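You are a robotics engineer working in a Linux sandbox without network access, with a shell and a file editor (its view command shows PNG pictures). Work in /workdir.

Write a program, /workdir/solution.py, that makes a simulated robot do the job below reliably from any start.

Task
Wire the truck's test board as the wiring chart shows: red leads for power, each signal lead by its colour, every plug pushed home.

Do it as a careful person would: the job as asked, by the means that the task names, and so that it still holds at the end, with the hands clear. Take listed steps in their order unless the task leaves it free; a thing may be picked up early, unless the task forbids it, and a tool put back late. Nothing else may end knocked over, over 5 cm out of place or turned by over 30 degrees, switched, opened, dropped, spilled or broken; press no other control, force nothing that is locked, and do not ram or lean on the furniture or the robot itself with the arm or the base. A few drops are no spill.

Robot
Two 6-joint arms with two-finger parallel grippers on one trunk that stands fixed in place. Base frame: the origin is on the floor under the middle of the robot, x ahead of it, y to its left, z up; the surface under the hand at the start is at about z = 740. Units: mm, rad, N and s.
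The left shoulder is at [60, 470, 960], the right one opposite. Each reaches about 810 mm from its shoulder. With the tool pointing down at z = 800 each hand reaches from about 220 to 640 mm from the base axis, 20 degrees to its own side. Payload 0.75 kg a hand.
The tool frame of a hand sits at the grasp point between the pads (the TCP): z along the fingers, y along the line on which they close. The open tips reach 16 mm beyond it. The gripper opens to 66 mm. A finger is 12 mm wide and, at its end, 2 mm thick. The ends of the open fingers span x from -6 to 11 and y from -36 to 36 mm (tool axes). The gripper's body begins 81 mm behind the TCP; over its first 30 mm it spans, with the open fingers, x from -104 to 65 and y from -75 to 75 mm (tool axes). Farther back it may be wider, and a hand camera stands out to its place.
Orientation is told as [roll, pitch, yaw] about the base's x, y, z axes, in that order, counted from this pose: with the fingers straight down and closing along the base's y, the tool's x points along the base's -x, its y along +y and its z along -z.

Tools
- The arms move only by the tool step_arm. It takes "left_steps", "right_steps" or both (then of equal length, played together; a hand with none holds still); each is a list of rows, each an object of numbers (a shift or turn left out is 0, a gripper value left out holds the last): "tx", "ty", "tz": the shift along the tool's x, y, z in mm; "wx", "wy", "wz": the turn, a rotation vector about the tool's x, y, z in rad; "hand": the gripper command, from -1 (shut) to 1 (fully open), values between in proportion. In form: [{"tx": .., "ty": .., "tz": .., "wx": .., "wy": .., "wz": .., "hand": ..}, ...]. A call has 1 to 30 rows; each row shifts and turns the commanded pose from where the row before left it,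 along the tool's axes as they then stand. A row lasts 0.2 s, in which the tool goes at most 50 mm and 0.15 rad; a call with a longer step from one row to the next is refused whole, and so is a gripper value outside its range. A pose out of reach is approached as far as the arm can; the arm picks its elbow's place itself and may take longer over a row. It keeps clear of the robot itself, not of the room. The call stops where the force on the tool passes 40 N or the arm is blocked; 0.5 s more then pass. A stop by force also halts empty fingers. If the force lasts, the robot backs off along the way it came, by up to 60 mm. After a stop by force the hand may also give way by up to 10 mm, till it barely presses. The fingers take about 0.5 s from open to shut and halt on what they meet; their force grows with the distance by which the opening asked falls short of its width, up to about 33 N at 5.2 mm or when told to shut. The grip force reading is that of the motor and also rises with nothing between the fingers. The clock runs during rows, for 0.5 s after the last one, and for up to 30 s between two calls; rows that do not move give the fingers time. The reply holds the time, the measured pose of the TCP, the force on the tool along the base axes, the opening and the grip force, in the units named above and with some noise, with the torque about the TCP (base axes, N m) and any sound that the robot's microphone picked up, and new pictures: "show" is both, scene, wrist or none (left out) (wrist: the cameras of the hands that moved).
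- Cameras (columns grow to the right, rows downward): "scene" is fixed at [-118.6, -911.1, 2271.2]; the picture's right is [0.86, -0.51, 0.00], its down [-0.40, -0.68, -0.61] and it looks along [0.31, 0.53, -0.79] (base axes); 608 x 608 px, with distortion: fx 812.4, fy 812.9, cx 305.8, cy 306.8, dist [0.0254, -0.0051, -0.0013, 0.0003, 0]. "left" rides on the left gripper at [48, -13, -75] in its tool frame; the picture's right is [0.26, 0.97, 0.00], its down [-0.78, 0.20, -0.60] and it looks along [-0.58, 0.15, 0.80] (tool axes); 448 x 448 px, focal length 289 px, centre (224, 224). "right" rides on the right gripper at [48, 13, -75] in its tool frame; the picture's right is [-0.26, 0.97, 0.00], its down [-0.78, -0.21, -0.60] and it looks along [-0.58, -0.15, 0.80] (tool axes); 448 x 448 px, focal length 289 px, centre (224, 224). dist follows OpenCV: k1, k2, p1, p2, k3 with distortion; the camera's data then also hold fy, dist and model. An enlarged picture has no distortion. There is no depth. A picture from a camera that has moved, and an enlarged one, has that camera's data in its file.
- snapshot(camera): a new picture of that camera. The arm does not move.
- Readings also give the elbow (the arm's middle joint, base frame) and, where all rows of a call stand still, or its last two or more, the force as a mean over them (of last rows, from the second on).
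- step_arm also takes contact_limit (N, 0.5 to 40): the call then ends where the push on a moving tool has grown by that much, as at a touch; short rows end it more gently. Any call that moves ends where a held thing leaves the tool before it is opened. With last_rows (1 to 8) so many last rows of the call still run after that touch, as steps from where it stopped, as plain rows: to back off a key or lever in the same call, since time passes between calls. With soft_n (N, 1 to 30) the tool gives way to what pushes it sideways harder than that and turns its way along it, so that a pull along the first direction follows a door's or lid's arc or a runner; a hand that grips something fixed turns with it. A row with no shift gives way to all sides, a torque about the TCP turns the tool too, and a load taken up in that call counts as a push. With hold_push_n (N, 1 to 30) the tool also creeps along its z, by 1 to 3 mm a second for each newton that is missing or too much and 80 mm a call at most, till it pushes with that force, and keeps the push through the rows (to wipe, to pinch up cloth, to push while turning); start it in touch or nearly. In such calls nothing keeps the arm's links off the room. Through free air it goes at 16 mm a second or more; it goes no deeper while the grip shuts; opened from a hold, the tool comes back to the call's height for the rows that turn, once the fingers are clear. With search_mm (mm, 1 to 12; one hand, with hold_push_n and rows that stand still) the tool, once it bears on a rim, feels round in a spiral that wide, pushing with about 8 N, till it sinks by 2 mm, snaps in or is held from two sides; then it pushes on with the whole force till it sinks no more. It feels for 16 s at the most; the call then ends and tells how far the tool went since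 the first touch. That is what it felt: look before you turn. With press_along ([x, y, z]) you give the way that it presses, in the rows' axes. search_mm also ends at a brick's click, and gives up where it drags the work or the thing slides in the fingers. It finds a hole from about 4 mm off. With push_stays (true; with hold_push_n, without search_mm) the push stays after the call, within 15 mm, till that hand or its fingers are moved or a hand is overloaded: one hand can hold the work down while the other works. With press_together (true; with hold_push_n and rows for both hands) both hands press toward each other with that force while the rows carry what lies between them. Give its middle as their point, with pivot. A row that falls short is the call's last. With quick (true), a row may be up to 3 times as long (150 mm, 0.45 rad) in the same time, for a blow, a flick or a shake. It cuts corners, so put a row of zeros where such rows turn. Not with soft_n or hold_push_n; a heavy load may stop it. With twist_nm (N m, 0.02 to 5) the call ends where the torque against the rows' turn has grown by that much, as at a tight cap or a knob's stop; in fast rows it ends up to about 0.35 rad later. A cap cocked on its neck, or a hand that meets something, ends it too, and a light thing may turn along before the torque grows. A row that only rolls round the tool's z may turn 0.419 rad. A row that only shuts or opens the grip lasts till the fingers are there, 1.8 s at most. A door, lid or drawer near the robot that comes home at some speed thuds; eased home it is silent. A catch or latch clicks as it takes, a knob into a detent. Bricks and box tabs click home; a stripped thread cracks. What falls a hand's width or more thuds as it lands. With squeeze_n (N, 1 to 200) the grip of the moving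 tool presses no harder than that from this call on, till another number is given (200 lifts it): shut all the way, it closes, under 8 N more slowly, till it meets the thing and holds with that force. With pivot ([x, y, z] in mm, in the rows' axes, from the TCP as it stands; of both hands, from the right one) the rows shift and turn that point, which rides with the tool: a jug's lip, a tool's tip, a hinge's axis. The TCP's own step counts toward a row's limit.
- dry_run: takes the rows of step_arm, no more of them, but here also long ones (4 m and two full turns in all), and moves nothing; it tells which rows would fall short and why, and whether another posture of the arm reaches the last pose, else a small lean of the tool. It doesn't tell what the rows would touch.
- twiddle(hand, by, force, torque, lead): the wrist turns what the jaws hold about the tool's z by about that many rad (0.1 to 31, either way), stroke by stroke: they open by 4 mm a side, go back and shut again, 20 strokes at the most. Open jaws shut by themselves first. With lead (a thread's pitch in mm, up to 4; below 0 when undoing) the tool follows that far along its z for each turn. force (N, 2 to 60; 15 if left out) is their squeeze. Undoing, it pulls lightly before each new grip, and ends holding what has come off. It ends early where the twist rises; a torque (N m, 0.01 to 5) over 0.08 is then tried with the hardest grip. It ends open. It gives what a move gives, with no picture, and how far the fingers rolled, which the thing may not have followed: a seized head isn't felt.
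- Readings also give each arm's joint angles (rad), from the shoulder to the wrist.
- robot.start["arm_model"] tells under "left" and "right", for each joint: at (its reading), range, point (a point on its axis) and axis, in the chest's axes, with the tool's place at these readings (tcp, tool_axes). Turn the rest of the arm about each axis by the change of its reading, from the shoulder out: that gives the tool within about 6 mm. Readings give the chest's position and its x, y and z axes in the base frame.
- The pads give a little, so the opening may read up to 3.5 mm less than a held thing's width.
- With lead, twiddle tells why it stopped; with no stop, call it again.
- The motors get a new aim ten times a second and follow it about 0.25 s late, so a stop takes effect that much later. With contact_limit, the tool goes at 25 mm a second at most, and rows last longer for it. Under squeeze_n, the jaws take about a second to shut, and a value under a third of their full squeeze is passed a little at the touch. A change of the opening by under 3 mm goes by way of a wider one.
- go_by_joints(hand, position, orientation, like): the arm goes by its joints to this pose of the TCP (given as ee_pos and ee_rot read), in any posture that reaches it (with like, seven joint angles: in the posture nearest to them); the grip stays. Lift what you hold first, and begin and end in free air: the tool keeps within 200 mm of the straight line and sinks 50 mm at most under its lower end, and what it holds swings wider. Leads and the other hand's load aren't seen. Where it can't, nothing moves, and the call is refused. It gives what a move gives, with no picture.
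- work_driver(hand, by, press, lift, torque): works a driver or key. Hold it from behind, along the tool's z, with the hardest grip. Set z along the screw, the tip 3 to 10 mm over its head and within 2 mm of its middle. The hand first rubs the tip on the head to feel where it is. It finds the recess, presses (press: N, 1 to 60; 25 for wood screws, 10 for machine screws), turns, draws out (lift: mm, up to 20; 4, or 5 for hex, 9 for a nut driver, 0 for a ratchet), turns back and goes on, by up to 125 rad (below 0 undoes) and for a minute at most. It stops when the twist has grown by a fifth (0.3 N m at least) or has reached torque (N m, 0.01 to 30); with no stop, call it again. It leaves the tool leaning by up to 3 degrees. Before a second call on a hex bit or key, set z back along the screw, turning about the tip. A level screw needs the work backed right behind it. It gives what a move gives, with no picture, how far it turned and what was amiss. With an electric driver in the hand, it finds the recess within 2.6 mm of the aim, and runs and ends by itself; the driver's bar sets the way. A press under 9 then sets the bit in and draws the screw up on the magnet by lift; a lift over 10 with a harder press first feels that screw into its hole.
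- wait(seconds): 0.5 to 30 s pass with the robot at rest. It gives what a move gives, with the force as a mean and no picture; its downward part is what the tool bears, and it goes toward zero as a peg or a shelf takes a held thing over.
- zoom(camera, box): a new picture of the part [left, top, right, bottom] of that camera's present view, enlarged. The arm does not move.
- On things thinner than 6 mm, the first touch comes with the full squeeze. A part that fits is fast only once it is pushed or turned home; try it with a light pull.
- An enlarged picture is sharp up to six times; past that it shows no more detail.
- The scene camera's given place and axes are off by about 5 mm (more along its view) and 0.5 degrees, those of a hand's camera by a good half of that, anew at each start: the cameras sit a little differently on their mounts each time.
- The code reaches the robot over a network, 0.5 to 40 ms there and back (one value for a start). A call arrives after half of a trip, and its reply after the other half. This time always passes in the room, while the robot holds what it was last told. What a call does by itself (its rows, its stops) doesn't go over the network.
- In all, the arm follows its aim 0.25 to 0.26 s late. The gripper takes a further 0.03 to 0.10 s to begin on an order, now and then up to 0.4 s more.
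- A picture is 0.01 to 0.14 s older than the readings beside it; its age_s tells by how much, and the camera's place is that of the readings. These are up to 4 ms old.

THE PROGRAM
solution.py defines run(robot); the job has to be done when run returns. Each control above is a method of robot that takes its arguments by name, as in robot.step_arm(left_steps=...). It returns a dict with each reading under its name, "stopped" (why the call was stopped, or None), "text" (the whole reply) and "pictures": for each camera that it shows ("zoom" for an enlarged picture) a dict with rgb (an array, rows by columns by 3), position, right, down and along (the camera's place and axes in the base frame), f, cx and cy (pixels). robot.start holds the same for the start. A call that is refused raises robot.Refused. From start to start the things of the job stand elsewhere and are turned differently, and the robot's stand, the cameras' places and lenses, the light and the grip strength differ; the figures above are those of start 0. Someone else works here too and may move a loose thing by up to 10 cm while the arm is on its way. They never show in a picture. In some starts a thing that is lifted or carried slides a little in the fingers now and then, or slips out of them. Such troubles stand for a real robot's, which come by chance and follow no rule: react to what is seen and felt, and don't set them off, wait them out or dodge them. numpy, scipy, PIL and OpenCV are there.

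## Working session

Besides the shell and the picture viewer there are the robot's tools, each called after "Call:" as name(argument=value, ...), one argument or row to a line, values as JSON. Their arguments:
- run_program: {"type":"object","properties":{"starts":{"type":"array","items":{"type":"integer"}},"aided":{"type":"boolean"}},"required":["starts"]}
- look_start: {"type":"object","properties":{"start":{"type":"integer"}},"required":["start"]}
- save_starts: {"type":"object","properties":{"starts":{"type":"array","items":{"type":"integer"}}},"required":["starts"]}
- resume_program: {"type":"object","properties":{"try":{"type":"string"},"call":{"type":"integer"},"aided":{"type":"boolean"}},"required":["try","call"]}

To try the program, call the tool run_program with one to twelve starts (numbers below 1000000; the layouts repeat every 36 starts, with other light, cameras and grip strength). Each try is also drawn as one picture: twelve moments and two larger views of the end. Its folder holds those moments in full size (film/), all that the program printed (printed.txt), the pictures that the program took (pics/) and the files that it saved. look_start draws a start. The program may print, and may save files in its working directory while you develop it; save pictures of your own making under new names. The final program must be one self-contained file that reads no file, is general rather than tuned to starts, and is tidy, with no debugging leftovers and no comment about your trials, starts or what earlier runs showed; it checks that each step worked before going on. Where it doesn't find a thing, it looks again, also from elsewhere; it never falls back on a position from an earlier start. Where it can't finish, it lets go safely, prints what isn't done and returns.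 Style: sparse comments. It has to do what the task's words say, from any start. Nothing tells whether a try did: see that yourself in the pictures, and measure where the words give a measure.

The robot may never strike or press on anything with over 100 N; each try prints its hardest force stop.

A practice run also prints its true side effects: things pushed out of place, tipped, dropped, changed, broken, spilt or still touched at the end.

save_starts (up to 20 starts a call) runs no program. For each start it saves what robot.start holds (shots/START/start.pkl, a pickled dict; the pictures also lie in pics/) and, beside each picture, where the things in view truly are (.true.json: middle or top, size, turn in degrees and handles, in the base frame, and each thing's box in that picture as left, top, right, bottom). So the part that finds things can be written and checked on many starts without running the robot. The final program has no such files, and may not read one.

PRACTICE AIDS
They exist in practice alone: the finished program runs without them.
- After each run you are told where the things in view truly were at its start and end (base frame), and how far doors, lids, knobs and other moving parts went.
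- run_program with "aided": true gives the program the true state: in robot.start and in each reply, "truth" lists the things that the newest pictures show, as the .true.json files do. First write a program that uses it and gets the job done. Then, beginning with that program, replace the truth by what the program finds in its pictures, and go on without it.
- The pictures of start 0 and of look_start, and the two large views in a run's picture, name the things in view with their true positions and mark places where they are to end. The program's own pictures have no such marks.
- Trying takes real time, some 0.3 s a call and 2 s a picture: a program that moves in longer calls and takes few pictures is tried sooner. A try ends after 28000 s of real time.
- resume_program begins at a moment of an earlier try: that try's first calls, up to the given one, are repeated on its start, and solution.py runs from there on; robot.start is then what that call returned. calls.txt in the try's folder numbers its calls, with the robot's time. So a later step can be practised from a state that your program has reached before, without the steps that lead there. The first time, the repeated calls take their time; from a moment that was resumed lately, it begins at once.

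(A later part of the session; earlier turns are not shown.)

```bash
cd /workdir/dev; cat p2_plugs.py
```

```text
# ---------------------------------------------------------------- plugs

def ring(x, radius, count=12):
    angles = np.arange(count) * 2 * np.pi / count
    return np.c_[np.full(count, x), radius * np.cos(angles), radius * np.sin(angles)]


def block(back, front, y, z, bevel=0.4):
    corners = [(back, y - bevel, z - bevel), (back + bevel, y, z - bevel), (back + bevel, y - bevel, z),
               (front, y - bevel, z - bevel), (front - bevel, y, z - bevel), (front - bevel, y - bevel, z)]
    return np.array([(a, b * s, c * t) for a, b, c in corners for s in (1, -1) for t in (1, -1)])


class Shape:
    """A plug in its own frame: the origin is the middle of the body and x points into the socket.

    `entry` is the push (N) by which its tip is surely in a hole that it has met.
    """

    def __init__(self, body, nose, sleeve_radius, width, grips, entry):
        self.shoulder, self.tip = body[:, 0].max(), nose[:, 0].max()
        self.tail, self.rest = -self.shoulder - 9, body[:, 2].max()
        sleeve = np.vstack([ring(-self.shoulder, sleeve_radius), ring(self.tail, sleeve_radius)])
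        self.solids, self.width, self.grips, self.entry = [body, nose, sleeve], width, grips, entry

    def fills(self, opening):
        """Tells whether the shut fingers read as they do with the plug squarely between them."""
        return self.grips[0] < opening < self.grips[1]


POWER = Shape(block(-10, 10, 7.87, 4.27), block(8, 18, 5.9, 2.8), 3.1, 16.0, (13.9, 15.7), 15)
SIGNAL = Shape(np.vstack([ring(-11, 5.1, 6), ring(-10.1, 6, 6), ring(10.1, 6, 6), ring(11, 5.1, 6)]),
               np.vstack([ring(11, 1.8), ring(23.3, 1.8), ring(24.5, 1.25), ring(25, 0.4)]), 2.7, 10.4, (8.4, 11.3), 9)

# For each colour: where it lies in the plane of hues, and the mix of channels in which it stands out.
HUES = {'yellow': (0.24, 0.71), 'red': (0.70, 0.37), 'orange': (0.48, 0.53), 'green': (-0.57, 0.06),
        'blue': (-0.25, -0.62), 'purple': (0.33, -0.41)}
DARK = (-0.33, -0.34, -0.33)
MIXES = {'yellow': (0, 1, -1), 'orange': (0.6, 0.2, -0.8), 'green': (-1.5, 2, -0.5), 'blue': (-0.7, -0.3, 1),
         'purple': (0.8, -1.8, 1), 'black': DARK}


def shape_of(colour):
    return POWER if colour == 'yellow' else SIGNAL


def plug_outline(view, shape, M, spacing):
    """Points on a plug's outline (in its own frame), their outward normals in the picture and their parts."""
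    flats = [view.project(apply(M, solid)) for solid in shape.solids]
    hulls = [cv2.convexHull(uv.astype(np.float32), returnPoints=False)[:, 0] for uv in flats]
    sides = [unit(uv[np.roll(hull, -1)] - uv[hull])[:, ::-1] * [1, -1] for uv, hull in zip(flats, hulls)]
    from_behind = apply(inverse(M), view.cam[:3, 3])[0] < -shape.shoulder
    points, normals, parts = [], [], []
    for k, (solid, uv, hull) in enumerate(zip(shape.solids, flats, hulls)):
        ends = np.roll(hull, -1)
        reach = np.r_[0, np.cumsum(np.linalg.norm(uv[ends] - uv[hull], axis=1))]
        along = np.arange(spacing / 2, reach[-1], spacing)
        edge = np.searchsorted(reach, along) - 1
        share = ((along - reach[edge]) / np.diff(reach)[edge])[:, None]
        at = solid[hull[edge]] * (1 - share) + solid[ends[edge]] * share
        here = view.project(apply(M, at))
        keep = (at[:, 0] > shape.tail + 0.1) & (apply(M, at)[:, 0] < -0.5)
        for other in range(3):
            if other != k and not (k == 2 and from_behind):
                outside = np.einsum('nij,ij->ni', here[:, None] - flats[other][hulls[other]], sides[other])
                keep &= outside.max(1) > 0.3 * spacing
        if k == 2:
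            keep &= at[:, 0] < -shape.shoulder - 0.1
        if k != 1 or shape is POWER:
            points.append(at[keep])
            normals.append(sides[k][edge[keep]])
            parts.append(np.full(keep.sum(), k))
    return np.vstack(points), np.vstack(normals), np.concatenate(parts)


def fit_plug(view, colour, start, spread, reaches=(3.0, 2.0, 1.2, 0.7, 0.5), expected=None):
    """Fits a plug to its outline. `spread` is the doubt about `expected`, along and about its own axes.

    Returns the pose and the share of the outline in sight that fits.
    """
    shape, M = shape_of(colour), start
    expected = start if expected is None else expected
    frame = np.kron(np.eye(2), expected[:3, :3])
    prior = frame @ np.diag(1 / np.array(spread, float) ** 2) @ frame.T
    images = view.mixed(MIXES[colour]), view.mixed(DARK)
    scale = view.f / max(apply(inverse(view.cam), M[:3, 3])[2], 30.0)
    blur = max(0.8, 0.15 * scale)
    share = 0.0
    for reach in reaches:
        points, normals, parts = plug_outline(view, shape, M, max(0.8 * scale, 1.5))
        if len(points) < 8:
            return M, 0.0
        points = apply(M, points)
        offsets = np.arange(-reach * scale - 2 * blur, reach * scale + 2 * blur, blur / 2)
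        spots = view.project(points)[:, None] + normals[:, None] * offsets[:, None]
        profile = np.where(parts[:, None] == 2, sample(images[1], spots), sample(images[0], spots))
        response = -gaussian_filter1d(profile, 2, order=1, mode='nearest') * 5
        middle = np.isfinite(response[:, len(offsets) // 2])
        place, height = strongest(np.nan_to_num(response) * np.exp(-0.5 * (offsets / offsets[0]) ** 2), offsets)
        seen = middle & (height > 0.07)
        pull = np.einsum('ni,nij->nj', normals, view.motion(points))
        J = np.hstack([pull, np.cross(points - M[:3, 3], pull)])[seen]
        noise = np.hypot(0.3 * reach * scale, 0.3)
        step, _, misfit = robust_fit(J, place[seen], noise, gap(expected, M), prior)
        M = nudge(M, step)
        share = np.sum(misfit < 1.5) / (middle.sum() + 5)
    return M, share


def colour_maps(even):
    """How much each pixel of a white-balanced picture is of each lead's colour, from 0 to 1."""
    r, g, b = np.moveaxis(even, -1, 0)
    top = np.maximum(even.max(-1), 0.25)
    u, v = (r - g) / top, ((r + g) / 2 - b) / top
    strength, hue = np.hypot(u, v), np.arctan2(v, u)
    maps = {}
    for name, (hue_u, hue_v) in HUES.items():
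        width = 0.2 if name in ('yellow', 'orange', 'red') else 0.4
        near = np.clip(2 - 2 * np.abs(wrap(hue - np.arctan2(hue_v, hue_u))) / width / 1.2, 0, 1)
        maps[name] = near * np.clip((strength / np.hypot(hue_u, hue_v) - 0.35) / 0.3, 0, 1)
    maps['black'] = np.clip((0.55 - top) / 0.15, 0, 1) * np.clip((0.4 - strength) / 0.15, 0, 1)
    return maps


def patch(xs, ys, step):
    return np.array([(x, y, 0) for x in np.arange(xs[0], xs[1] + 0.1, step) for y in np.arange(ys[0], ys[1] + 0.1, step)])


class Chart:
    """Pictures laid flat on a level, at one point a millimetre, and their colour maps."""

    def __init__(self, middle, half, level):
        xs, ys = (np.arange(m - h, m + h) for m, h in zip(middle, half))
        self.grid = np.stack(np.meshgrid(xs, ys, [level], indexing='ij'), -1)[:, :, 0]
        self.even, self.eyes = np.full((2,) + self.grid.shape, np.nan, np.float32)

    def enter(self, *views):
        """Takes over what the views show near their middle, and farther out where nothing is charted."""
        for view in views:
            even = sample(view.masked(view.balanced()), view.project(self.grid))
            central = np.abs(self.grid[..., 1] - view.cam[1, 3]) < 210
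            new = np.isfinite(even[..., 0]) & (central | np.isnan(self.even[..., 0]))
            self.even[new], self.eyes[new] = even[new], view.cam[:3, 3]
        self.seen = np.isfinite(self.even[..., 0])
        self.maps = colour_maps(np.nan_to_num(self.even, nan=1.0))
        return self

    def erase(self, low, high):
        self.even[(self.grid[..., 1] > low) & (self.grid[..., 1] < high)] = np.nan

    def at(self, image, points):
        return sample(image, (points[..., :2] - self.grid[0, 0, :2])[..., ::-1])

    def share(self, colour, points):
        return np.nan_to_num(self.at(self.maps[colour], points))

    def taken(self, points):
        """How much of anything lies on the table at the points."""
        return np.max([self.share(colour, points) for colour in self.maps], 0) * on_table(points, 3)

    def near(self, points, radius):
        """Marks what lies within a radius of any of the points."""
        mask = np.zeros(self.seen.shape, np.uint8)
        for row, column in (points - self.grid[0, 0, :2]).astype(int).tolist():
            cv2.circle(mask, (column, row), radius, 1, -1)
        return mask > 0

    def room(self, mask):
        """The distance from each point to what the mask marks."""
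        return cv2.distanceTransform(np.uint8(~mask), cv2.DIST_L2, 3)

    def least(self, image, points):
        return np.nan_to_num(self.at(image, points)).min(-1)

    def charted(self, points):
        """Where points above the chart's level appear on it."""
        eyes = self.at(self.eyes, points)
        shift = (points - eyes) * (self.grid[0, 0, 2] - points[:, 2:]) / (points - eyes)[:, 2:]
        return (points + np.nan_to_num(shift))[:, :2]


def on_table(points, margin):
    x, y = points[..., 0], points[..., 1]
    return (x < -8) & (x > TABLE_FRONT + margin) & (np.abs(y) < TABLE_SIDE - margin)


def cable_of(colour):
    return 'red' if colour == 'yellow' else colour


def find_plugs(chart, colour, least):
    """The plugs of a colour that lie on the table, as (score, pose), the best first. A clear one scores 1.5."""
    shape = shape_of(colour)
    own, dark = chart.maps[colour], chart.maps['black']
    cable = cv2.dilate(chart.maps[cable_of(colour)], np.ones((3, 3)))
    spots = np.argwhere((cv2.blur(own, (9, 9)) > 0.5) & on_table(chart.grid, 12 if colour == 'black' else 0))
    if not len(spots):
        return []
    spots = spots[np.unique(spots // 2, axis=0, return_index=True)[1]]
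    side, front, back = (6.5, 16, -9) if shape is POWER else (4, 10, -10)
    body = [(x, y * side) for x in np.linspace(back, min(front, 9), 7) for y in (-1, -0.4, 0.4, 1)]
    body += [(x, y) for x in np.arange(12, front + 1, 4) for y in (-4, 0, 4)]
    around = [(x, y * (side + 6)) for x in (-10, -5, 0, 5, 10) for y in (-1, 1)]
    around += [(x, y * side) for x in (back - 7, front + 7) for y in (-1.3, 1.3)]
    parts = [(own, body, 1.0), (own, around, -0.6), (dark, [(x, 0) for x in (-14, -16, -18)], 0.25),
             (cable, [(x, 0) for x in (-25, -28, -31, -34)], 0.3), (own, [(x, 0) for x in (27, 30, 33)], -0.1)]
    headings = np.arange(36) * np.pi / 18
    turns = np.array([turn(Z * heading)[:2, :2] for heading in headings])
    places, scores = chart.grid[tuple(spots.T)], 0
    for image, points, weight in parts:
        points = places[:, None, None, :2] + np.einsum('hij,nj->hni', turns, np.array(points, float))
        scores = scores + weight * np.nan_to_num(chart.at(image, points)).mean(2)
    scores[places[:, :1] - 26 * np.cos(headings) > -8] = 0
    best, found = scores.max(1), []
    while best.max() > least + 0.15 * (colour == 'black'):
        k = best.argmax()
        M = pose(turn(Z * headings[scores[k].argmax()]), places[k])
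        found.append((best[k], M))
        along, across, _ = apply(inverse(M), places).T
        best[(along > back - 17) & (along < front + 8) & (np.abs(across) < side + 5)] = 0
    return found


# ---------------------------------------------------------------- cables

LEAD = 308.0
STRIDE = 4.0


def cable_end(chart, plug):
    """Where a plug's cable leaves it and its heading there, as they appear on the chart."""
    near, far = chart.charted(apply(plug.pose, np.array([0, -10])[:, None] * X + plug.shape.tail * X))
    return np.r_[near, np.arctan2(*(far - near)[::-1])]


def resampled(path, count):
    reach = np.r_[0, np.cumsum(np.linalg.norm(np.diff(path, axis=0), axis=1))]
    return np.array([np.interp(np.linspace(0, reach[-1], count), reach, column) for column in path.T]).T


def follow_cable(chart, miss, start, ends):
    """The best smooth runs, as long as a lead, from one cable end to each of the others, as (cost, path).

    The run to its own end is the one that may stop anywhere.
    """
    bends = np.array([-0.34, -0.22, -0.12, -0.05, 0, 0.05, 0.12, 0.22, 0.34])
    paths, heading, curve, cost = start[None, None, :2], start[2:], np.zeros(1), np.zeros(1)
    best = [(np.inf, None)] * len(ends)
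    for length in np.arange(STRIDE, LEAD * 1.25, STRIDE):
        stiffness = 0.25 if length < 10 else 1.0
        cost = (cost[:, None] + stiffness * (10 * bends ** 2 + 25 * (bends - curve[:, None]) ** 2)).ravel()
        curve, heading = np.tile(bends, len(paths)), (heading[:, None] + bends).ravel()
        place = np.repeat(paths[:, -1], len(bends), 0) + STRIDE * np.c_[np.cos(heading), np.sin(heading)]
        cost += np.nan_to_num(chart.at(miss, place), nan=2.0)
        order = np.argsort(cost)[:4000]
        order = order[cost[order] < cost[order[0]] + 30]
        cells = np.c_[place[order] // 2, heading[order] // 0.16] @ [1e7, 1e3, 1]
        order = order[np.sort(np.unique(cells, return_index=True)[1])[:900]]
        paths = np.hstack([paths[order // len(bends)], place[order, None]])
        heading, curve, cost = heading[order], curve[order], cost[order]
        for k, end in enumerate(ends if length > LEAD * 0.75 else ()):
            total = cost * LEAD / length + ((length - LEAD) / 12) ** 2
            if (end != start).any():
                total += ((paths[:, -1] - end[:2]) ** 2).sum(1) / 9 + (wrap(heading - end[2] - np.pi) / 0.4) ** 2
            if total.min() < best[k][0]:
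                best[k] = total.min(), paths[total.argmin()]
    return best


def cable_misses(chart, colour):
    """For each point of the chart, how much speaks against a cable of this colour running through it."""
    own = np.minimum(cv2.GaussianBlur(chart.maps[colour], (0, 0), 1.0) / (0.8 if colour == 'red' else 0.6), 1)
    covered = np.max([image for name, image in chart.maps.items() if name != colour], 0)
    covered = np.maximum(cv2.dilate(covered, np.ones((3, 3))), ~chart.seen)
    return np.minimum(3.5 * (1 - own), 3.5 - 2.2 * covered).astype(np.float32)


def pairings(costs, left, single=40.0):
    """The cheapest way to pair up the numbers in `left`: its cost and its pairs."""
    @functools.cache
    def best(rest):
        if not rest:
            return 0.0, ()
        first, rest = rest[0], rest[1:]
        options = [(best(rest)[0] + single, best(rest)[1])]
        for k, other in enumerate(rest):
            cost, pairs = best(rest[:k] + rest[k + 1:])
            options.append((cost + costs[first, other], pairs + ((first, other),)))
        return min(options)

    return best(tuple(left))


class Plug:
    def __init__(self, colour, pose):
        self.colour, self.shape, self.pose = colour, shape_of(colour), pose
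        self.mate = self.socket = None
        self.score = self.clutter = 0


class Lead:
    """A lead as charted. `path` runs a millimetre a step from its first plug, which is the plugged one if any."""

    def __init__(self, plugs, cost, path):
        if plugs[-1].socket is not None and len(plugs) == 2:
            plugs, path = plugs[::-1], path[::-1]
        self.plugs, self.cost, self.colour, self.shape = plugs, cost, plugs[0].colour, plugs[0].shape
        self.loose = [plug for plug in plugs if plug.socket is None]
        self.socket, self.riders = plugs[0].socket, set()
        self.path = gaussian_filter1d(resampled(path, int(LEAD) + 1), 2, axis=0, mode='nearest')
        self.line, self.along = self.path, unit(np.gradient(self.path, axis=0))
        self.winding = np.sum(wrap(np.diff(np.arctan2(self.along[:, 1], self.along[:, 0]))))
        self.colours = [cable_of(self.colour)] * len(self.path)
        xs = np.arange(self.shape.tail, self.shape.shoulder + 4)
        for plug in self.loose:
            self.line = np.vstack([self.line, apply(plug.pose, xs[:, None] * X)[:, :2]])
            self.colours += [self.colour if x > -self.shape.shoulder else 'black' for x in xs]
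        self.marks = np.vstack([self.path[::10]] + [plug.pose[:2, 3] for plug in self.loose])

    def unbroken(self, chart, k, near):
        """How even the cable looks around a point, along the stretch that `near` marks."""
        steps = np.flatnonzero(near[:len(self.path)] & (np.abs(np.arange(len(self.path)) - k) < 12))
        along = self.along[steps, None]
        points = self.path[steps, None] + along[..., ::-1] * [1, -1] * np.array([-0.7, 0, 0.7])[:, None]
        change = chart.at(chart.even, points + 0.8 * along) - chart.at(chart.even, points - 0.8 * along)
        return -np.log(np.nansum(change ** 2) + 0.01)

    def lies_on(self, chart, other):
        """Above zero if this lead lies on the other where they cross, below zero if it lies under it."""
        apart = np.linalg.norm(self.line[:, None] - other.line, axis=2)
        nearest, votes = apart.min(1), 0.0
        for i in np.flatnonzero((nearest < 0.8) & (nearest == minimum_filter1d(nearest, 25))):
            j = apart[i].argmin()
            if self.colours[i] != other.colours[j]:
                spot = self.line[max(i - 1, 0):i + 2]
                votes += np.mean(chart.share(self.colours[i], spot) - chart.share(other.colours[j], spot))
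            else:
                votes += np.tanh(self.unbroken(chart, i, nearest < 3) - other.unbroken(chart, j, apart.min(0) < 3))
        return votes


def find_leads(chart, plugs):
    """Joins plugs of one colour into leads, by the run of the cables and by what was known before."""
    miss, ends = cable_misses(chart, cable_of(plugs[0].colour)), np.array([cable_end(chart, plug) for plug in plugs])
    runs = [follow_cable(chart, miss, end, ends) for end in ends]
    traced = np.array([[cost for cost, _ in row] for row in runs])
    costs = np.minimum(traced, 90)
    costs = 0.7 * np.minimum(costs, costs.T) + 0.3 * np.maximum(costs, costs.T)
    for (i, a), (j, b) in itertools.permutations(enumerate(plugs), 2):
        along, across, _ = apply(inverse(a.pose), b.pose[:3, 3])
        loose = (a.socket is None) + (b.socket is None)
        abreast = loose == 2 and abs(along) < 8 and 34 < abs(across) < 50 and a.pose[:3, 0] @ b.pose[:3, 0] > 0.96
        parted = loose == 1 and a.mate not in plugs and b.mate not in plugs
        costs[i, j] -= 25 * (a.mate is b or a.shape is SIGNAL) + 15 * parted + 10 * abreast
        costs[i, j] += 100 * (not loose or np.hypot(along, across) > LEAD + 50)
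    leads, single = [], set(range(len(plugs)))
    for i, j in pairings(costs, range(len(plugs)))[1]:
        i, j = (i, j) if traced[i, j] < traced[j, i] else (j, i)
        plugs[i].mate, plugs[j].mate = plugs[j], plugs[i]
        leads.append(Lead([plugs[i], plugs[j]], *runs[i][j]))
        single -= {i, j}
    return leads + [Lead([plugs[i]], *runs[i][i]) for i in single]
```

```bash
cd /workdir/dev; cat p3_task.py
```

```text
# ---------------------------------------------------------------- planning

WIRING = [('yellow', 0, 3), ('yellow', 1, 5), ('yellow', 2, 4), ('yellow', 6, 8), ('yellow', 7, 9),
          ('black', 10, 13), ('purple', 11, 12), ('blue', 14, 17), ('green', 15, 18), ('orange', 16, 19)]
COLOUR_AT = {k: colour for colour, *sockets in WIRING for k in sockets}
PARTNER = {k: a + b - k for _, a, b in WIRING for k in (a, b)}
LEANS = np.radians(np.arange(5, 51, 5))
TALL = 75.0
HOVER = 50.0
CARRY = 35.0
BULK = np.array([(x, y, z) for x in (-104, -60, -20, 20, 65) for y in (-75, -38, 0, 38, 75) for z in (-81, -111)])

# How a plug goes in: `grasp` is the hand's pose in the plug's frame and `slant` the plug's turn in the socket.
Plan = collections.namedtuple('Plan', 'cost arm grasp slant', defaults=(None,) * 3)
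# How a cable is pinched: at a step of its path, the hand turned by `yaw` and the plugs lying toward `heading`.
Pinch = collections.namedtuple('Pinch', 'cost arm step yaw heading')
# A lead to plug in: the first plug and its socket, the leads to be moved before and the area to be kept clear.
Goal = collections.namedtuple('Goal', 'cost lead plug socket movers area')


def seat(shape, socket, depth=None, slant=(0, 0, 0)):
    """The pose of a plug whose tip is so deep in a socket; pushed home if no depth is given."""
    depth = shape.tip - shape.shoulder if depth is None else depth
    return pose(turn(slant), (depth, socket_y(socket), 0)) @ pose(np.eye(3), -shape.tip * X)


def lying(shape, x, y, heading):
    return pose(turn(Z * heading), (x, y, TABLE + shape.rest))


def grasp_of(shape, lean):
    """The pose of the hand in the frame of a plug that lies on the table."""
    along = (-1 - 20 * max(lean - 0.7, 0) if shape is POWER else 1) - 22 * np.tan(max(0.33 - lean, 0))
    return hand_at(np.array([along, 0, 5 * np.sin(lean) - shape.rest]), 0, lean)


def upright(place, height, yaw):
    return hand_at(np.r_[place, TABLE + height], yaw, 0)


def backed(hand, by):
    return shifted(hand, -by * hand[:3, 2])


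def raised(hand, level=CARRY):
    return shifted(hand, max(level - apply(hand, TIPS)[2], 0) * Z)


def crowding(hand, opening):
    """Zero where the gripper is well clear of the board, infinite where it would touch."""
    blade = FINGER[0][:4] + np.linspace(0, 1, 5)[:, None, None] * (FINGER[0][[4, 6, 5, 7]] - FINGER[0][:4])
    fingers = np.vstack([finger_points(blade.reshape(-1, 3), side, opening) for side in (1, -1)])
    x, _, z = apply(hand, fingers).T
    room = np.maximum(-x, z - TOP).min()
    x, _, z = apply(hand, BULK).T
    body = min(np.maximum(-x, z - TOP).min(), np.maximum(35 - x, z - TALL).min(), z.min() - TABLE, 130 - x.max())
    return np.inf if min(room, body - 4) < 0 else max(3 - room, 0) + max(15 - body, 0) / 3


def awkwardness(arm, hand, opening):
    """Grows as a pose nears the arm's limits, the board or the robot's trunk."""
    cost = arm.strain(hand)
    if cost < np.inf:
        from_trunk = np.linalg.norm(apply(arm.calibration.board() @ hand, BULK)[:, :2], axis=1).min()
        cost += crowding(hand, opening) + max(130 - from_trunk, 0) ** 2 / 50
    return cost


def stooping(arm, hand, shape):
    """How awkward it is to come down on a plug with open fingers."""
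    cost = awkwardness(arm, hand, shape.width + 10)
    return cost + arm.strain(backed(hand, HOVER)) / 2 if cost < np.inf else cost


def reaching(arm, hand):
    """The pose, tipped about the fingertips away from the shoulder if the arm cannot stretch that far."""
    tips = apply(hand, TIPS)
    axis = unit(np.cross(tips - apply(inverse(arm.calibration.board()), arm.shoulder), Z))
    for angle in np.arange(0, 0.6, 0.08):
        R = turn(axis * angle) @ hand[:3, :3]
        if arm.strain(pose(R, tips - R @ TIPS)) < 0.5:
            return pose(R, tips - R @ TIPS)
    return hand


def alike(A, B):
    return np.linalg.norm((A - B)[:2, 3]) < 12 and abs(wrap(heading_of(A) - heading_of(B))) < 0.5


def loop_of(socket):
    """The outline of the lead that will hang from a socket."""
    middle, half = socket_y((socket + PARTNER[socket]) / 2), abs(socket - PARTNER[socket]) * PITCH / 2
    t = np.linspace(-1, 1, 11)
    return np.c_[(0.42 * half - 172) * (1 - t ** 4), middle + half * t]


def trailing(first, mate, socket):
    """Where a plug is likely to lie once the first of its lead is in a socket: the cable turns it outward."""
    side = np.sign(PARTNER[socket] - socket)
    forward, outward = np.maximum((-15 - first[0, 3], side * (socket_y(socket) - first[1, 3])), 0)
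    angle = min(0.07 + (forward / 138) ** 2 + outward / 240, 1.75)
    swing, pivot = turn(-Z * angle * (side + heading_of(mate) / 2.5)), apply(mate, -30 * X)
    return pose(swing @ mate[:3, :3], pivot + swing @ (mate[:3, 3] - pivot))


def within(points, outline, margin):
    """Tells whether any of a set of points lies within a margin of the outline's hull."""
    sides = ConvexHull(outline).equations
    return (points @ sides[:, :2].T + sides[:, 2]).max(-1).min(-1) < margin


def beside(xs, ys):
    """Points on both sides of the x axis."""
    return np.vstack([patch(xs, ys, 1), patch(xs, ys, 1) * [1, -1, 1]])


def clutter_at(chart, plug):
    """How much lies beside a plug or, worse, on it."""
    side = plug.shape.width / 2
    top, middle = (apply(plug.pose, beside(xs, (0.5, side - 2.7))) for xs in ((-6, 16), (-5, 7)))
    cover = sum(chart.share(colour, middle if colour == 'black' else top).mean()
                for colour in chart.maps if colour != plug.colour)
    return 15 * chart.taken(apply(plug.pose, beside((-9, 9), (side + 3, side + 9)))).mean() + 50 * cover


def seating(view, colour, socket):
    """The pose of the plug in a socket and how well the picture bears it out."""
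    shape = shape_of(colour)
    starts = [shifted(seat(shape, socket), -out * X) for out in np.arange(0, shape.tip - shape.shoulder + 1, 4)]
    fits = [fit_plug(view, colour, start, (3, 0.7, 0.5, 0.05, 0.06, 0.1), (1.6, 1.0, 0.7, 0.5)) for start in starts]
    M, share = max(fits, key=lambda fit: fit[1] + 0.01 * fit[0][0, 3])
    note('  seat', socket, '%.2f' % share, gap(M, starts[0]) * [1, 1, 1, 57, 57, 57])  #D
    return M, share


def carriage(lead, pinch, spot):
    """The hand's poses that lift a pinched lead till its plugs hang free, and those that lay it down on a spot.

    It comes down on an arc that keeps the cable taut, so that the plugs tip over and lie straight.
    """
    start, toward = lead.path[pinch.step], lead.path[[0, -1]].mean(0) - lead.path[pinch.step]
    leg = min(max(pinch.step, LEAD - pinch.step), 175) - 12
    reach, yaw = leg + 44, pinch.yaw + wrap(spot[2] - pinch.heading)
    ahead = np.array([np.cos(spot[2]), np.sin(spot[2])])
    end = spot[:2] - (leg + (19 if lead.shape is POWER else 5)) * ahead
    top = np.minimum(start + 0.55 * toward, (-125, np.inf))
    up = [upright(start, 10, pinch.yaw), upright(start + 0.25 * (top - start), 0.55 * reach + 15, pinch.yaw),
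          upright(top, reach + 28, pinch.yaw)]
    arc = [(end + (1.3 * reach - 32) * (1 - np.cos(angle)) * ahead, reach * np.sin(angle))
           for angle in np.radians([74, 62, 48, 32, 16, 0])]
    arc = [(arc[0][0], reach + 28)] + arc[:-1] + [(end, 3.5)]
    down = [upright(place, height, yaw) for place, height in arc]
    return [reaching(pinch.arm, hand) for hand in up], [reaching(pinch.arm, hand) for hand in down]


class Planner:
    """Knows what lies where and chooses what to do next."""

    def __init__(self, arms):
        self.arms, self.chart = arms, Chart((-170, 0), (210, 540), TABLE + 5)
        self.home, self.loose, self.leads, self.ways = {}, [], [], {}
        self.attempts, self.refusals, self.berth = np.zeros((0, 2)), [], None
        self.idle = self.restless = 0

    def take_stock(self):
        """Finds the loose plugs on the chart, the leads that they belong to and which of those lies on which."""
        before, self.loose, self.leads = self.loose, [], []
        for colour in MIXES:
            wanted = sum(COLOUR_AT[k] == colour and k not in self.home for k in COLOUR_AT)
            plugs = []
            for score, M in find_plugs(self.chart, colour, 0.75)[:wanted] if wanted else ():
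                known = [plug for plug in before if plug.colour == colour and alike(plug.pose, M) and plug not in plugs]
                plug = known[0] if known else Plug(colour, M)
                plug.pose, plug.score = M, score
                plug.clutter = clutter_at(self.chart, plug)
                plugs.append(plug)
            self.loose += plugs
            plugs += [plug for k, plug in self.home.items() if plug.colour == colour and PARTNER[k] not in self.home]
            self.leads += find_leads(self.chart, plugs) if plugs else []
        for a, b in itertools.combinations(self.leads, 2):
            votes = a.lies_on(self.chart, b)
            if votes:
                (b if votes > 0 else a).riders.add(a if votes > 0 else b)
        self.berth = self.chart.room(self.taken_without(self.leads))

    def taken_without(self, leads):
        """Marks what else lies on the table."""
        taken = self.chart.taken(self.chart.grid) > 0.5
        for lead in leads:
            taken &= ~self.chart.near(lead.line, 5) & ~self.chart.near(lead.line[len(lead.path):], 15)
        return taken

    def attempt(self, place):
        self.attempts = np.vstack([self.attempts, place])

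    def attempts_at(self, points, radius):
        """How often the fingers have gone for something here in vain."""
        return np.sum(np.linalg.norm(self.attempts[:, None] - points, axis=2).min(1, initial=np.inf) < radius)

    def ways_in(self, socket):
        """The ways to hold a plug while it goes into a socket, the best first. A slant toward the shoulder adds reach."""
        if socket not in self.ways:
            shape, ways = shape_of(COLOUR_AT[socket]), []
            slants = [(0.012, 0, 0.025), (0.025, 0, 0.05)] if shape is POWER else [(0.2, 0, 0), (0.4, 0, 0)]
            for arm, lean in itertools.product(self.arms, LEANS):
                grasp, options = grasp_of(shape, lean), []
                for extra, slant in zip((0, 1.5, 3), -arm.side * np.array([(0, 0, 0)] + slants)):
                    hand = seat(shape, socket, slant=slant) @ grasp
                    cost = 2 * arm.strain(hand) + crowding(hand, shape.width) + arm.strain(raised(shifted(hand, -35 * X)))
                    options.append(Plan(cost + extra + ((lean - 0.52) / 0.3) ** 2, arm, grasp, slant))
                ways.append(min(options, key=lambda way: way.cost))
            ways.sort(key=lambda way: way.cost)
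            self.ways[socket] = [way._replace(cost=way.cost - ways[0].cost) for way in ways if way.cost < np.inf]
        return self.ways[socket]

    def plan(self, place, socket):
        """The best way to take a plug from where it lies into a socket."""
        best = Plan(np.inf)
        for way in self.ways_in(socket):
            if way.cost < best.cost:
                cost = way.cost + stooping(way.arm, place @ way.grasp, shape_of(COLOUR_AT[socket]))
                cost += 1.5 * sum(k == socket and grasp is way.grasp for k, grasp in self.refusals)
                best = way._replace(cost=cost) if cost < best.cost else best
        return best

    def hardship(self, first, mate, socket):
        """How hard it is to plug in both ends from these poses. The first must not pass over the other's cable."""
        side, mouth = np.sign(PARTNER[socket] - socket), np.array([-30, socket_y(socket), 0])
        own, goal = side * apply(inverse(mate), [first[:3, 3], mouth])[:, 1]
        if min(own, goal - 12, side * (mouth[1] - mate[1, 3]) - 18) < 0:
            return np.inf
        then = trailing(first, mate, socket)
        cost = max(np.linalg.norm((mate[:3, 3] - mouth)[:2]) - 200, 0) / 6 + 0.5 * (gap(then, mate)[5]) ** 2
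        cost += (max(20 - self.chart.least(self.berth, apply(then, np.array([-8, 8])[:, None] * X)), 0) / 9) ** 2
        if cost < 30:
            cost += self.plan(first, socket).cost + 0.4 * min(self.plan(then, PARTNER[socket]).cost, 12)
        return cost

    def trouble(self, lead, plug, socket):
        """How hard it is to plug in a lead from where it lies, beginning with this plug."""
        if len(lead.plugs) < 2:
            return np.inf
        cost = sum((1.0 if end is plug else 0.6) * (end.clutter + 6 * self.attempts_at(end.pose[:2, 3], 12))
                   for end in lead.loose)
        if lead.socket is not None:
            return cost + self.plan(plug.pose, socket).cost
        crossed = (lead.winding > 0) != ((plug is lead.plugs[0]) == (socket < PARTNER[socket]))
        return cost + (14 if lead.shape is POWER else 7) * crossed + self.hardship(plug.pose, plug.mate.pose, socket)

    def goals(self, lead):
        for socket in COLOUR_AT:
            free = COLOUR_AT[socket] == lead.colour and socket not in self.home
            if free and (PARTNER[socket] == lead.socket or lead.socket is None and PARTNER[socket] not in self.home):
                for plug in lead.loose or [None]:
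                    yield plug, socket

    def choose(self):
        """The lead that can be plugged in after the fewest moves of itself and of others."""
        def piled(leads):
            more = set().union(leads, *[lead.riders for lead in leads])
            return more if more == leads else piled(more)

        goals = []
        for lead in self.leads:
            whole = lead.socket is None
            bearable = (7 if whole else 15) + 3 * min(self.restless, 4 if whole else 1)
            others = [other for other in self.leads if other is not lead and other.socket is None
                      and (whole or lead not in other.riders)]
            for plug, socket in self.goals(lead):
                loop, trouble = loop_of(socket), self.trouble(lead, plug, socket)
                in_loop = {other for other in others if within(other.marks, loop, 22)}
                choices = [(bearable, in_loop | {lead}, loop)]
                if trouble < bearable:
                    swept = np.vstack([loop, lead.path])
                    if whole:
                        swept = np.vstack([swept, apply(trailing(plug.pose, plug.mate.pose, socket), 18 * X)[:2]])
                    in_sweep = {other for other in others if within(other.marks[-len(other.loose):], swept, 8)}
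                    choices.append((trouble, in_loop | in_sweep, swept))
                for cost, movers, area in choices:
                    movers = {other for other in piled(movers | lead.riders) if other is lead or other in others}
                    movers -= set(others) if self.idle > 16 else set()
                    cost += sum(10 + 2 * self.attempts_at(other.path, 6) for other in movers)
                    cost += abs(lead.path[-1, 1] - socket_y(socket)) / 200 - 200 * (not whole)
                    cost += 3 * sum(k in (socket, PARTNER[socket]) for k, _ in self.refusals)
                    goals.append(Goal(cost, lead, plug, socket, movers, area))
        return min(goals, key=lambda goal: goal.cost, default=None)

    def spots(self, lead, goal):
        """Places to lay a lead as (cost, (x, y, heading) of its plugs), the best first."""
        chart, whole = self.chart, lead.socket is None
        spots = np.array(list(itertools.product(np.arange(-290, -60, 10), np.arange(-480, 481, 10),
                                                np.arange(-4, 5) * 0.3)))
        cos, sin = np.cos(spots[:, 2:]), np.sin(spots[:, 2:])

        def laid(xs):
            x, y = np.array([(x, y * min((x + 162) / 22, 1) ** 0.5 * whole) for x in xs for y in (-22, 22)]).T
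            return np.stack([spots[:, :1] + cos * x - sin * y, spots[:, 1:2] + sin * x + cos * y], -1)

        plugs, cable = laid((-15, 0, 15, 30)), laid(np.arange(-161 if whole else -70, -20, 7))
        marks = laid((-140, -70, 0) if whole else (0,))
        room = chart.room(self.taken_without([lead]) | ~chart.seen & on_table(chart.grid, 15))
        loose = chart.near(np.vstack([np.zeros((0, 2))] + [other.line for other in self.leads if other is not lead]), 2)
        cost = (np.maximum(28 - chart.least(room, plugs), 0) / 6) ** 2
        cost += 7 * np.clip((12 - chart.least(chart.room(loose), cable)) / 10, 0, 1) + 3 * spots[:, 2] ** 2
        cost += 100 * ~(on_table(plugs, 25).all(1) & on_table(cable, -12).all(1) & (plugs[..., 0] < -40).all(1))
        own = [goal.socket] if lead is goal.lead else [socket for _, socket in self.goals(lead)]
        ends = socket_y(np.array([sorted((k, PARTNER[k] if whole else k)) for k in own]).reshape(-1, 2))
        astray = np.abs(spots[:, 1:2] - np.clip(spots[:, 1:2], ends[:, 1], ends[:, 0])).min(1, initial=1000)
        cost += astray / 200 + np.clip((astray - 30) / 15, 0, 14 if lead is goal.lead else 6)
        cost -= spots[:, 0] / 100 * (lead is goal.lead)
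        pending = [a for _, a, b in WIRING if not {a, b} <= set(self.home)]
        blocked = sum(within(marks, loop_of(a), 28) for a in pending if lead.shape is POWER or a not in own)
        if lead is goal.lead and goal.movers == {lead}:
            cost += 0.3 * blocked
        else:
            cost += 4 * np.minimum(blocked, 2) + 30 * within(marks, goal.area, 28) * (lead is not goal.lead)
        if not whole:
            span = np.linalg.norm(cable[:, 0] - (-30, socket_y(lead.socket)), axis=1)
            cost += np.maximum(span - 190, 0) / 4 + np.maximum(50 - np.abs(spots[:, 1] - socket_y(lead.socket)), 0) / 6
        order = np.argsort(cost)
        return [(cost[k], spots[k]) for k in np.r_[order[:40], order[40:2400:12]]]

    def pinches(self, lead):
        """Ways to pinch a lead near its middle, the best first."""
        options = []
        for step in np.arange(14, 295, 10):
            place, along = lead.path[step], lead.along[step]
            frame = pose(turn(Z * np.arctan2(along[1], along[0])), np.r_[place, 0])
            cost = abs(step - LEAD / 2) / 10 + 5 * self.attempts_at(place, 8) + 100 * ~on_table(place, -14)
            cost += 25 * self.chart.taken(apply(frame, beside((-6, 6), (5, 11)))).mean()
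            cost += 20 * max(0.6 - self.chart.share(cable_of(lead.colour), lead.path[step - 5:step + 6]).mean(), 0)
            inward = np.sign(apply(inverse(frame), np.r_[lead.path[[0, -1]].mean(0), 0])[1])
            for arm, yaw in itertools.product(self.arms, heading_of(frame) + np.array([0, np.pi])):
                total = cost + awkwardness(arm, upright(place, 0, yaw), 22)
                options.append(Pinch(total, arm, step, yaw, heading_of(frame) + inward * np.pi / 2))
        return sorted((pinch for pinch in options if pinch.cost < 100), key=lambda pinch: pinch.cost)

    def plan_shift(self, lead, goal):
        """The pinch and the spot for moving a whole lead, or None."""
        pinches, best, least = self.pinches(lead), None, 80.0
        pinches = [pinch for arm in self.arms for pinch in [p for p in pinches if p.arm is arm][:10]]
        a, b = sorted((goal.socket, PARTNER[goal.socket]))
        for cost, spot in self.spots(lead, goal):
            if lead is goal.lead and any(cost + pinch.cost < least for pinch in pinches):
                left, right = (lying(lead.shape, *spot) @ pose(np.eye(3), y * Y) for y in (22, -22))
                cost += min(self.hardship(left, right, a), self.hardship(right, left, b), 15)
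            for pinch in pinches:
                if cost + pinch.cost < least:
                    up, down = carriage(lead, pinch, spot)
                    total = cost + pinch.cost + abs(wrap(spot[2] - pinch.heading))
                    total += (pinch.arm.strain(up[-1]) + pinch.arm.strain(down[0])) / 2
                    total += awkwardness(pinch.arm, down[-1], 16) if total < least else 0
                    if total < least and pinch.arm.turns_freely(up[-1], down[0]):
                        best, least = (pinch, spot), total
        note(' shift cost %.1f' % least); self.last = least  #D
        return best

    def plan_move(self, plug, goal):
        """How to hold the loose plug of a half plugged lead and a better place for it, or None."""
        shape, best, least = plug.shape, None, 40.0
        hindrance = plug.clutter / 3 + 6 * self.attempts_at(plug.pose[:2, 3], 12)
        holds = [Plan(hindrance + stooping(arm, plug.pose @ grasp, shape), arm, grasp, np.zeros(3))
                 for arm in self.arms for grasp in (grasp_of(shape, lean) for lean in LEANS[:7])]
        for cost, spot in self.spots(goal.lead, goal)[:100]:
            place = lying(shape, *spot)
            cost += self.plan(place, goal.socket).cost if cost < least else 0
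            for hold in holds:
                if hold.cost < 22 and cost + hold.cost < least:
                    total = cost + hold.cost + stooping(hold.arm, place @ hold.grasp, shape)
                    if total < least and hold.arm.turns_freely(plug.pose @ hold.grasp, place @ hold.grasp):
                        best, least = (hold, place), total
        note(' move cost %.1f' % least); self.last = least  #D
        return best
```

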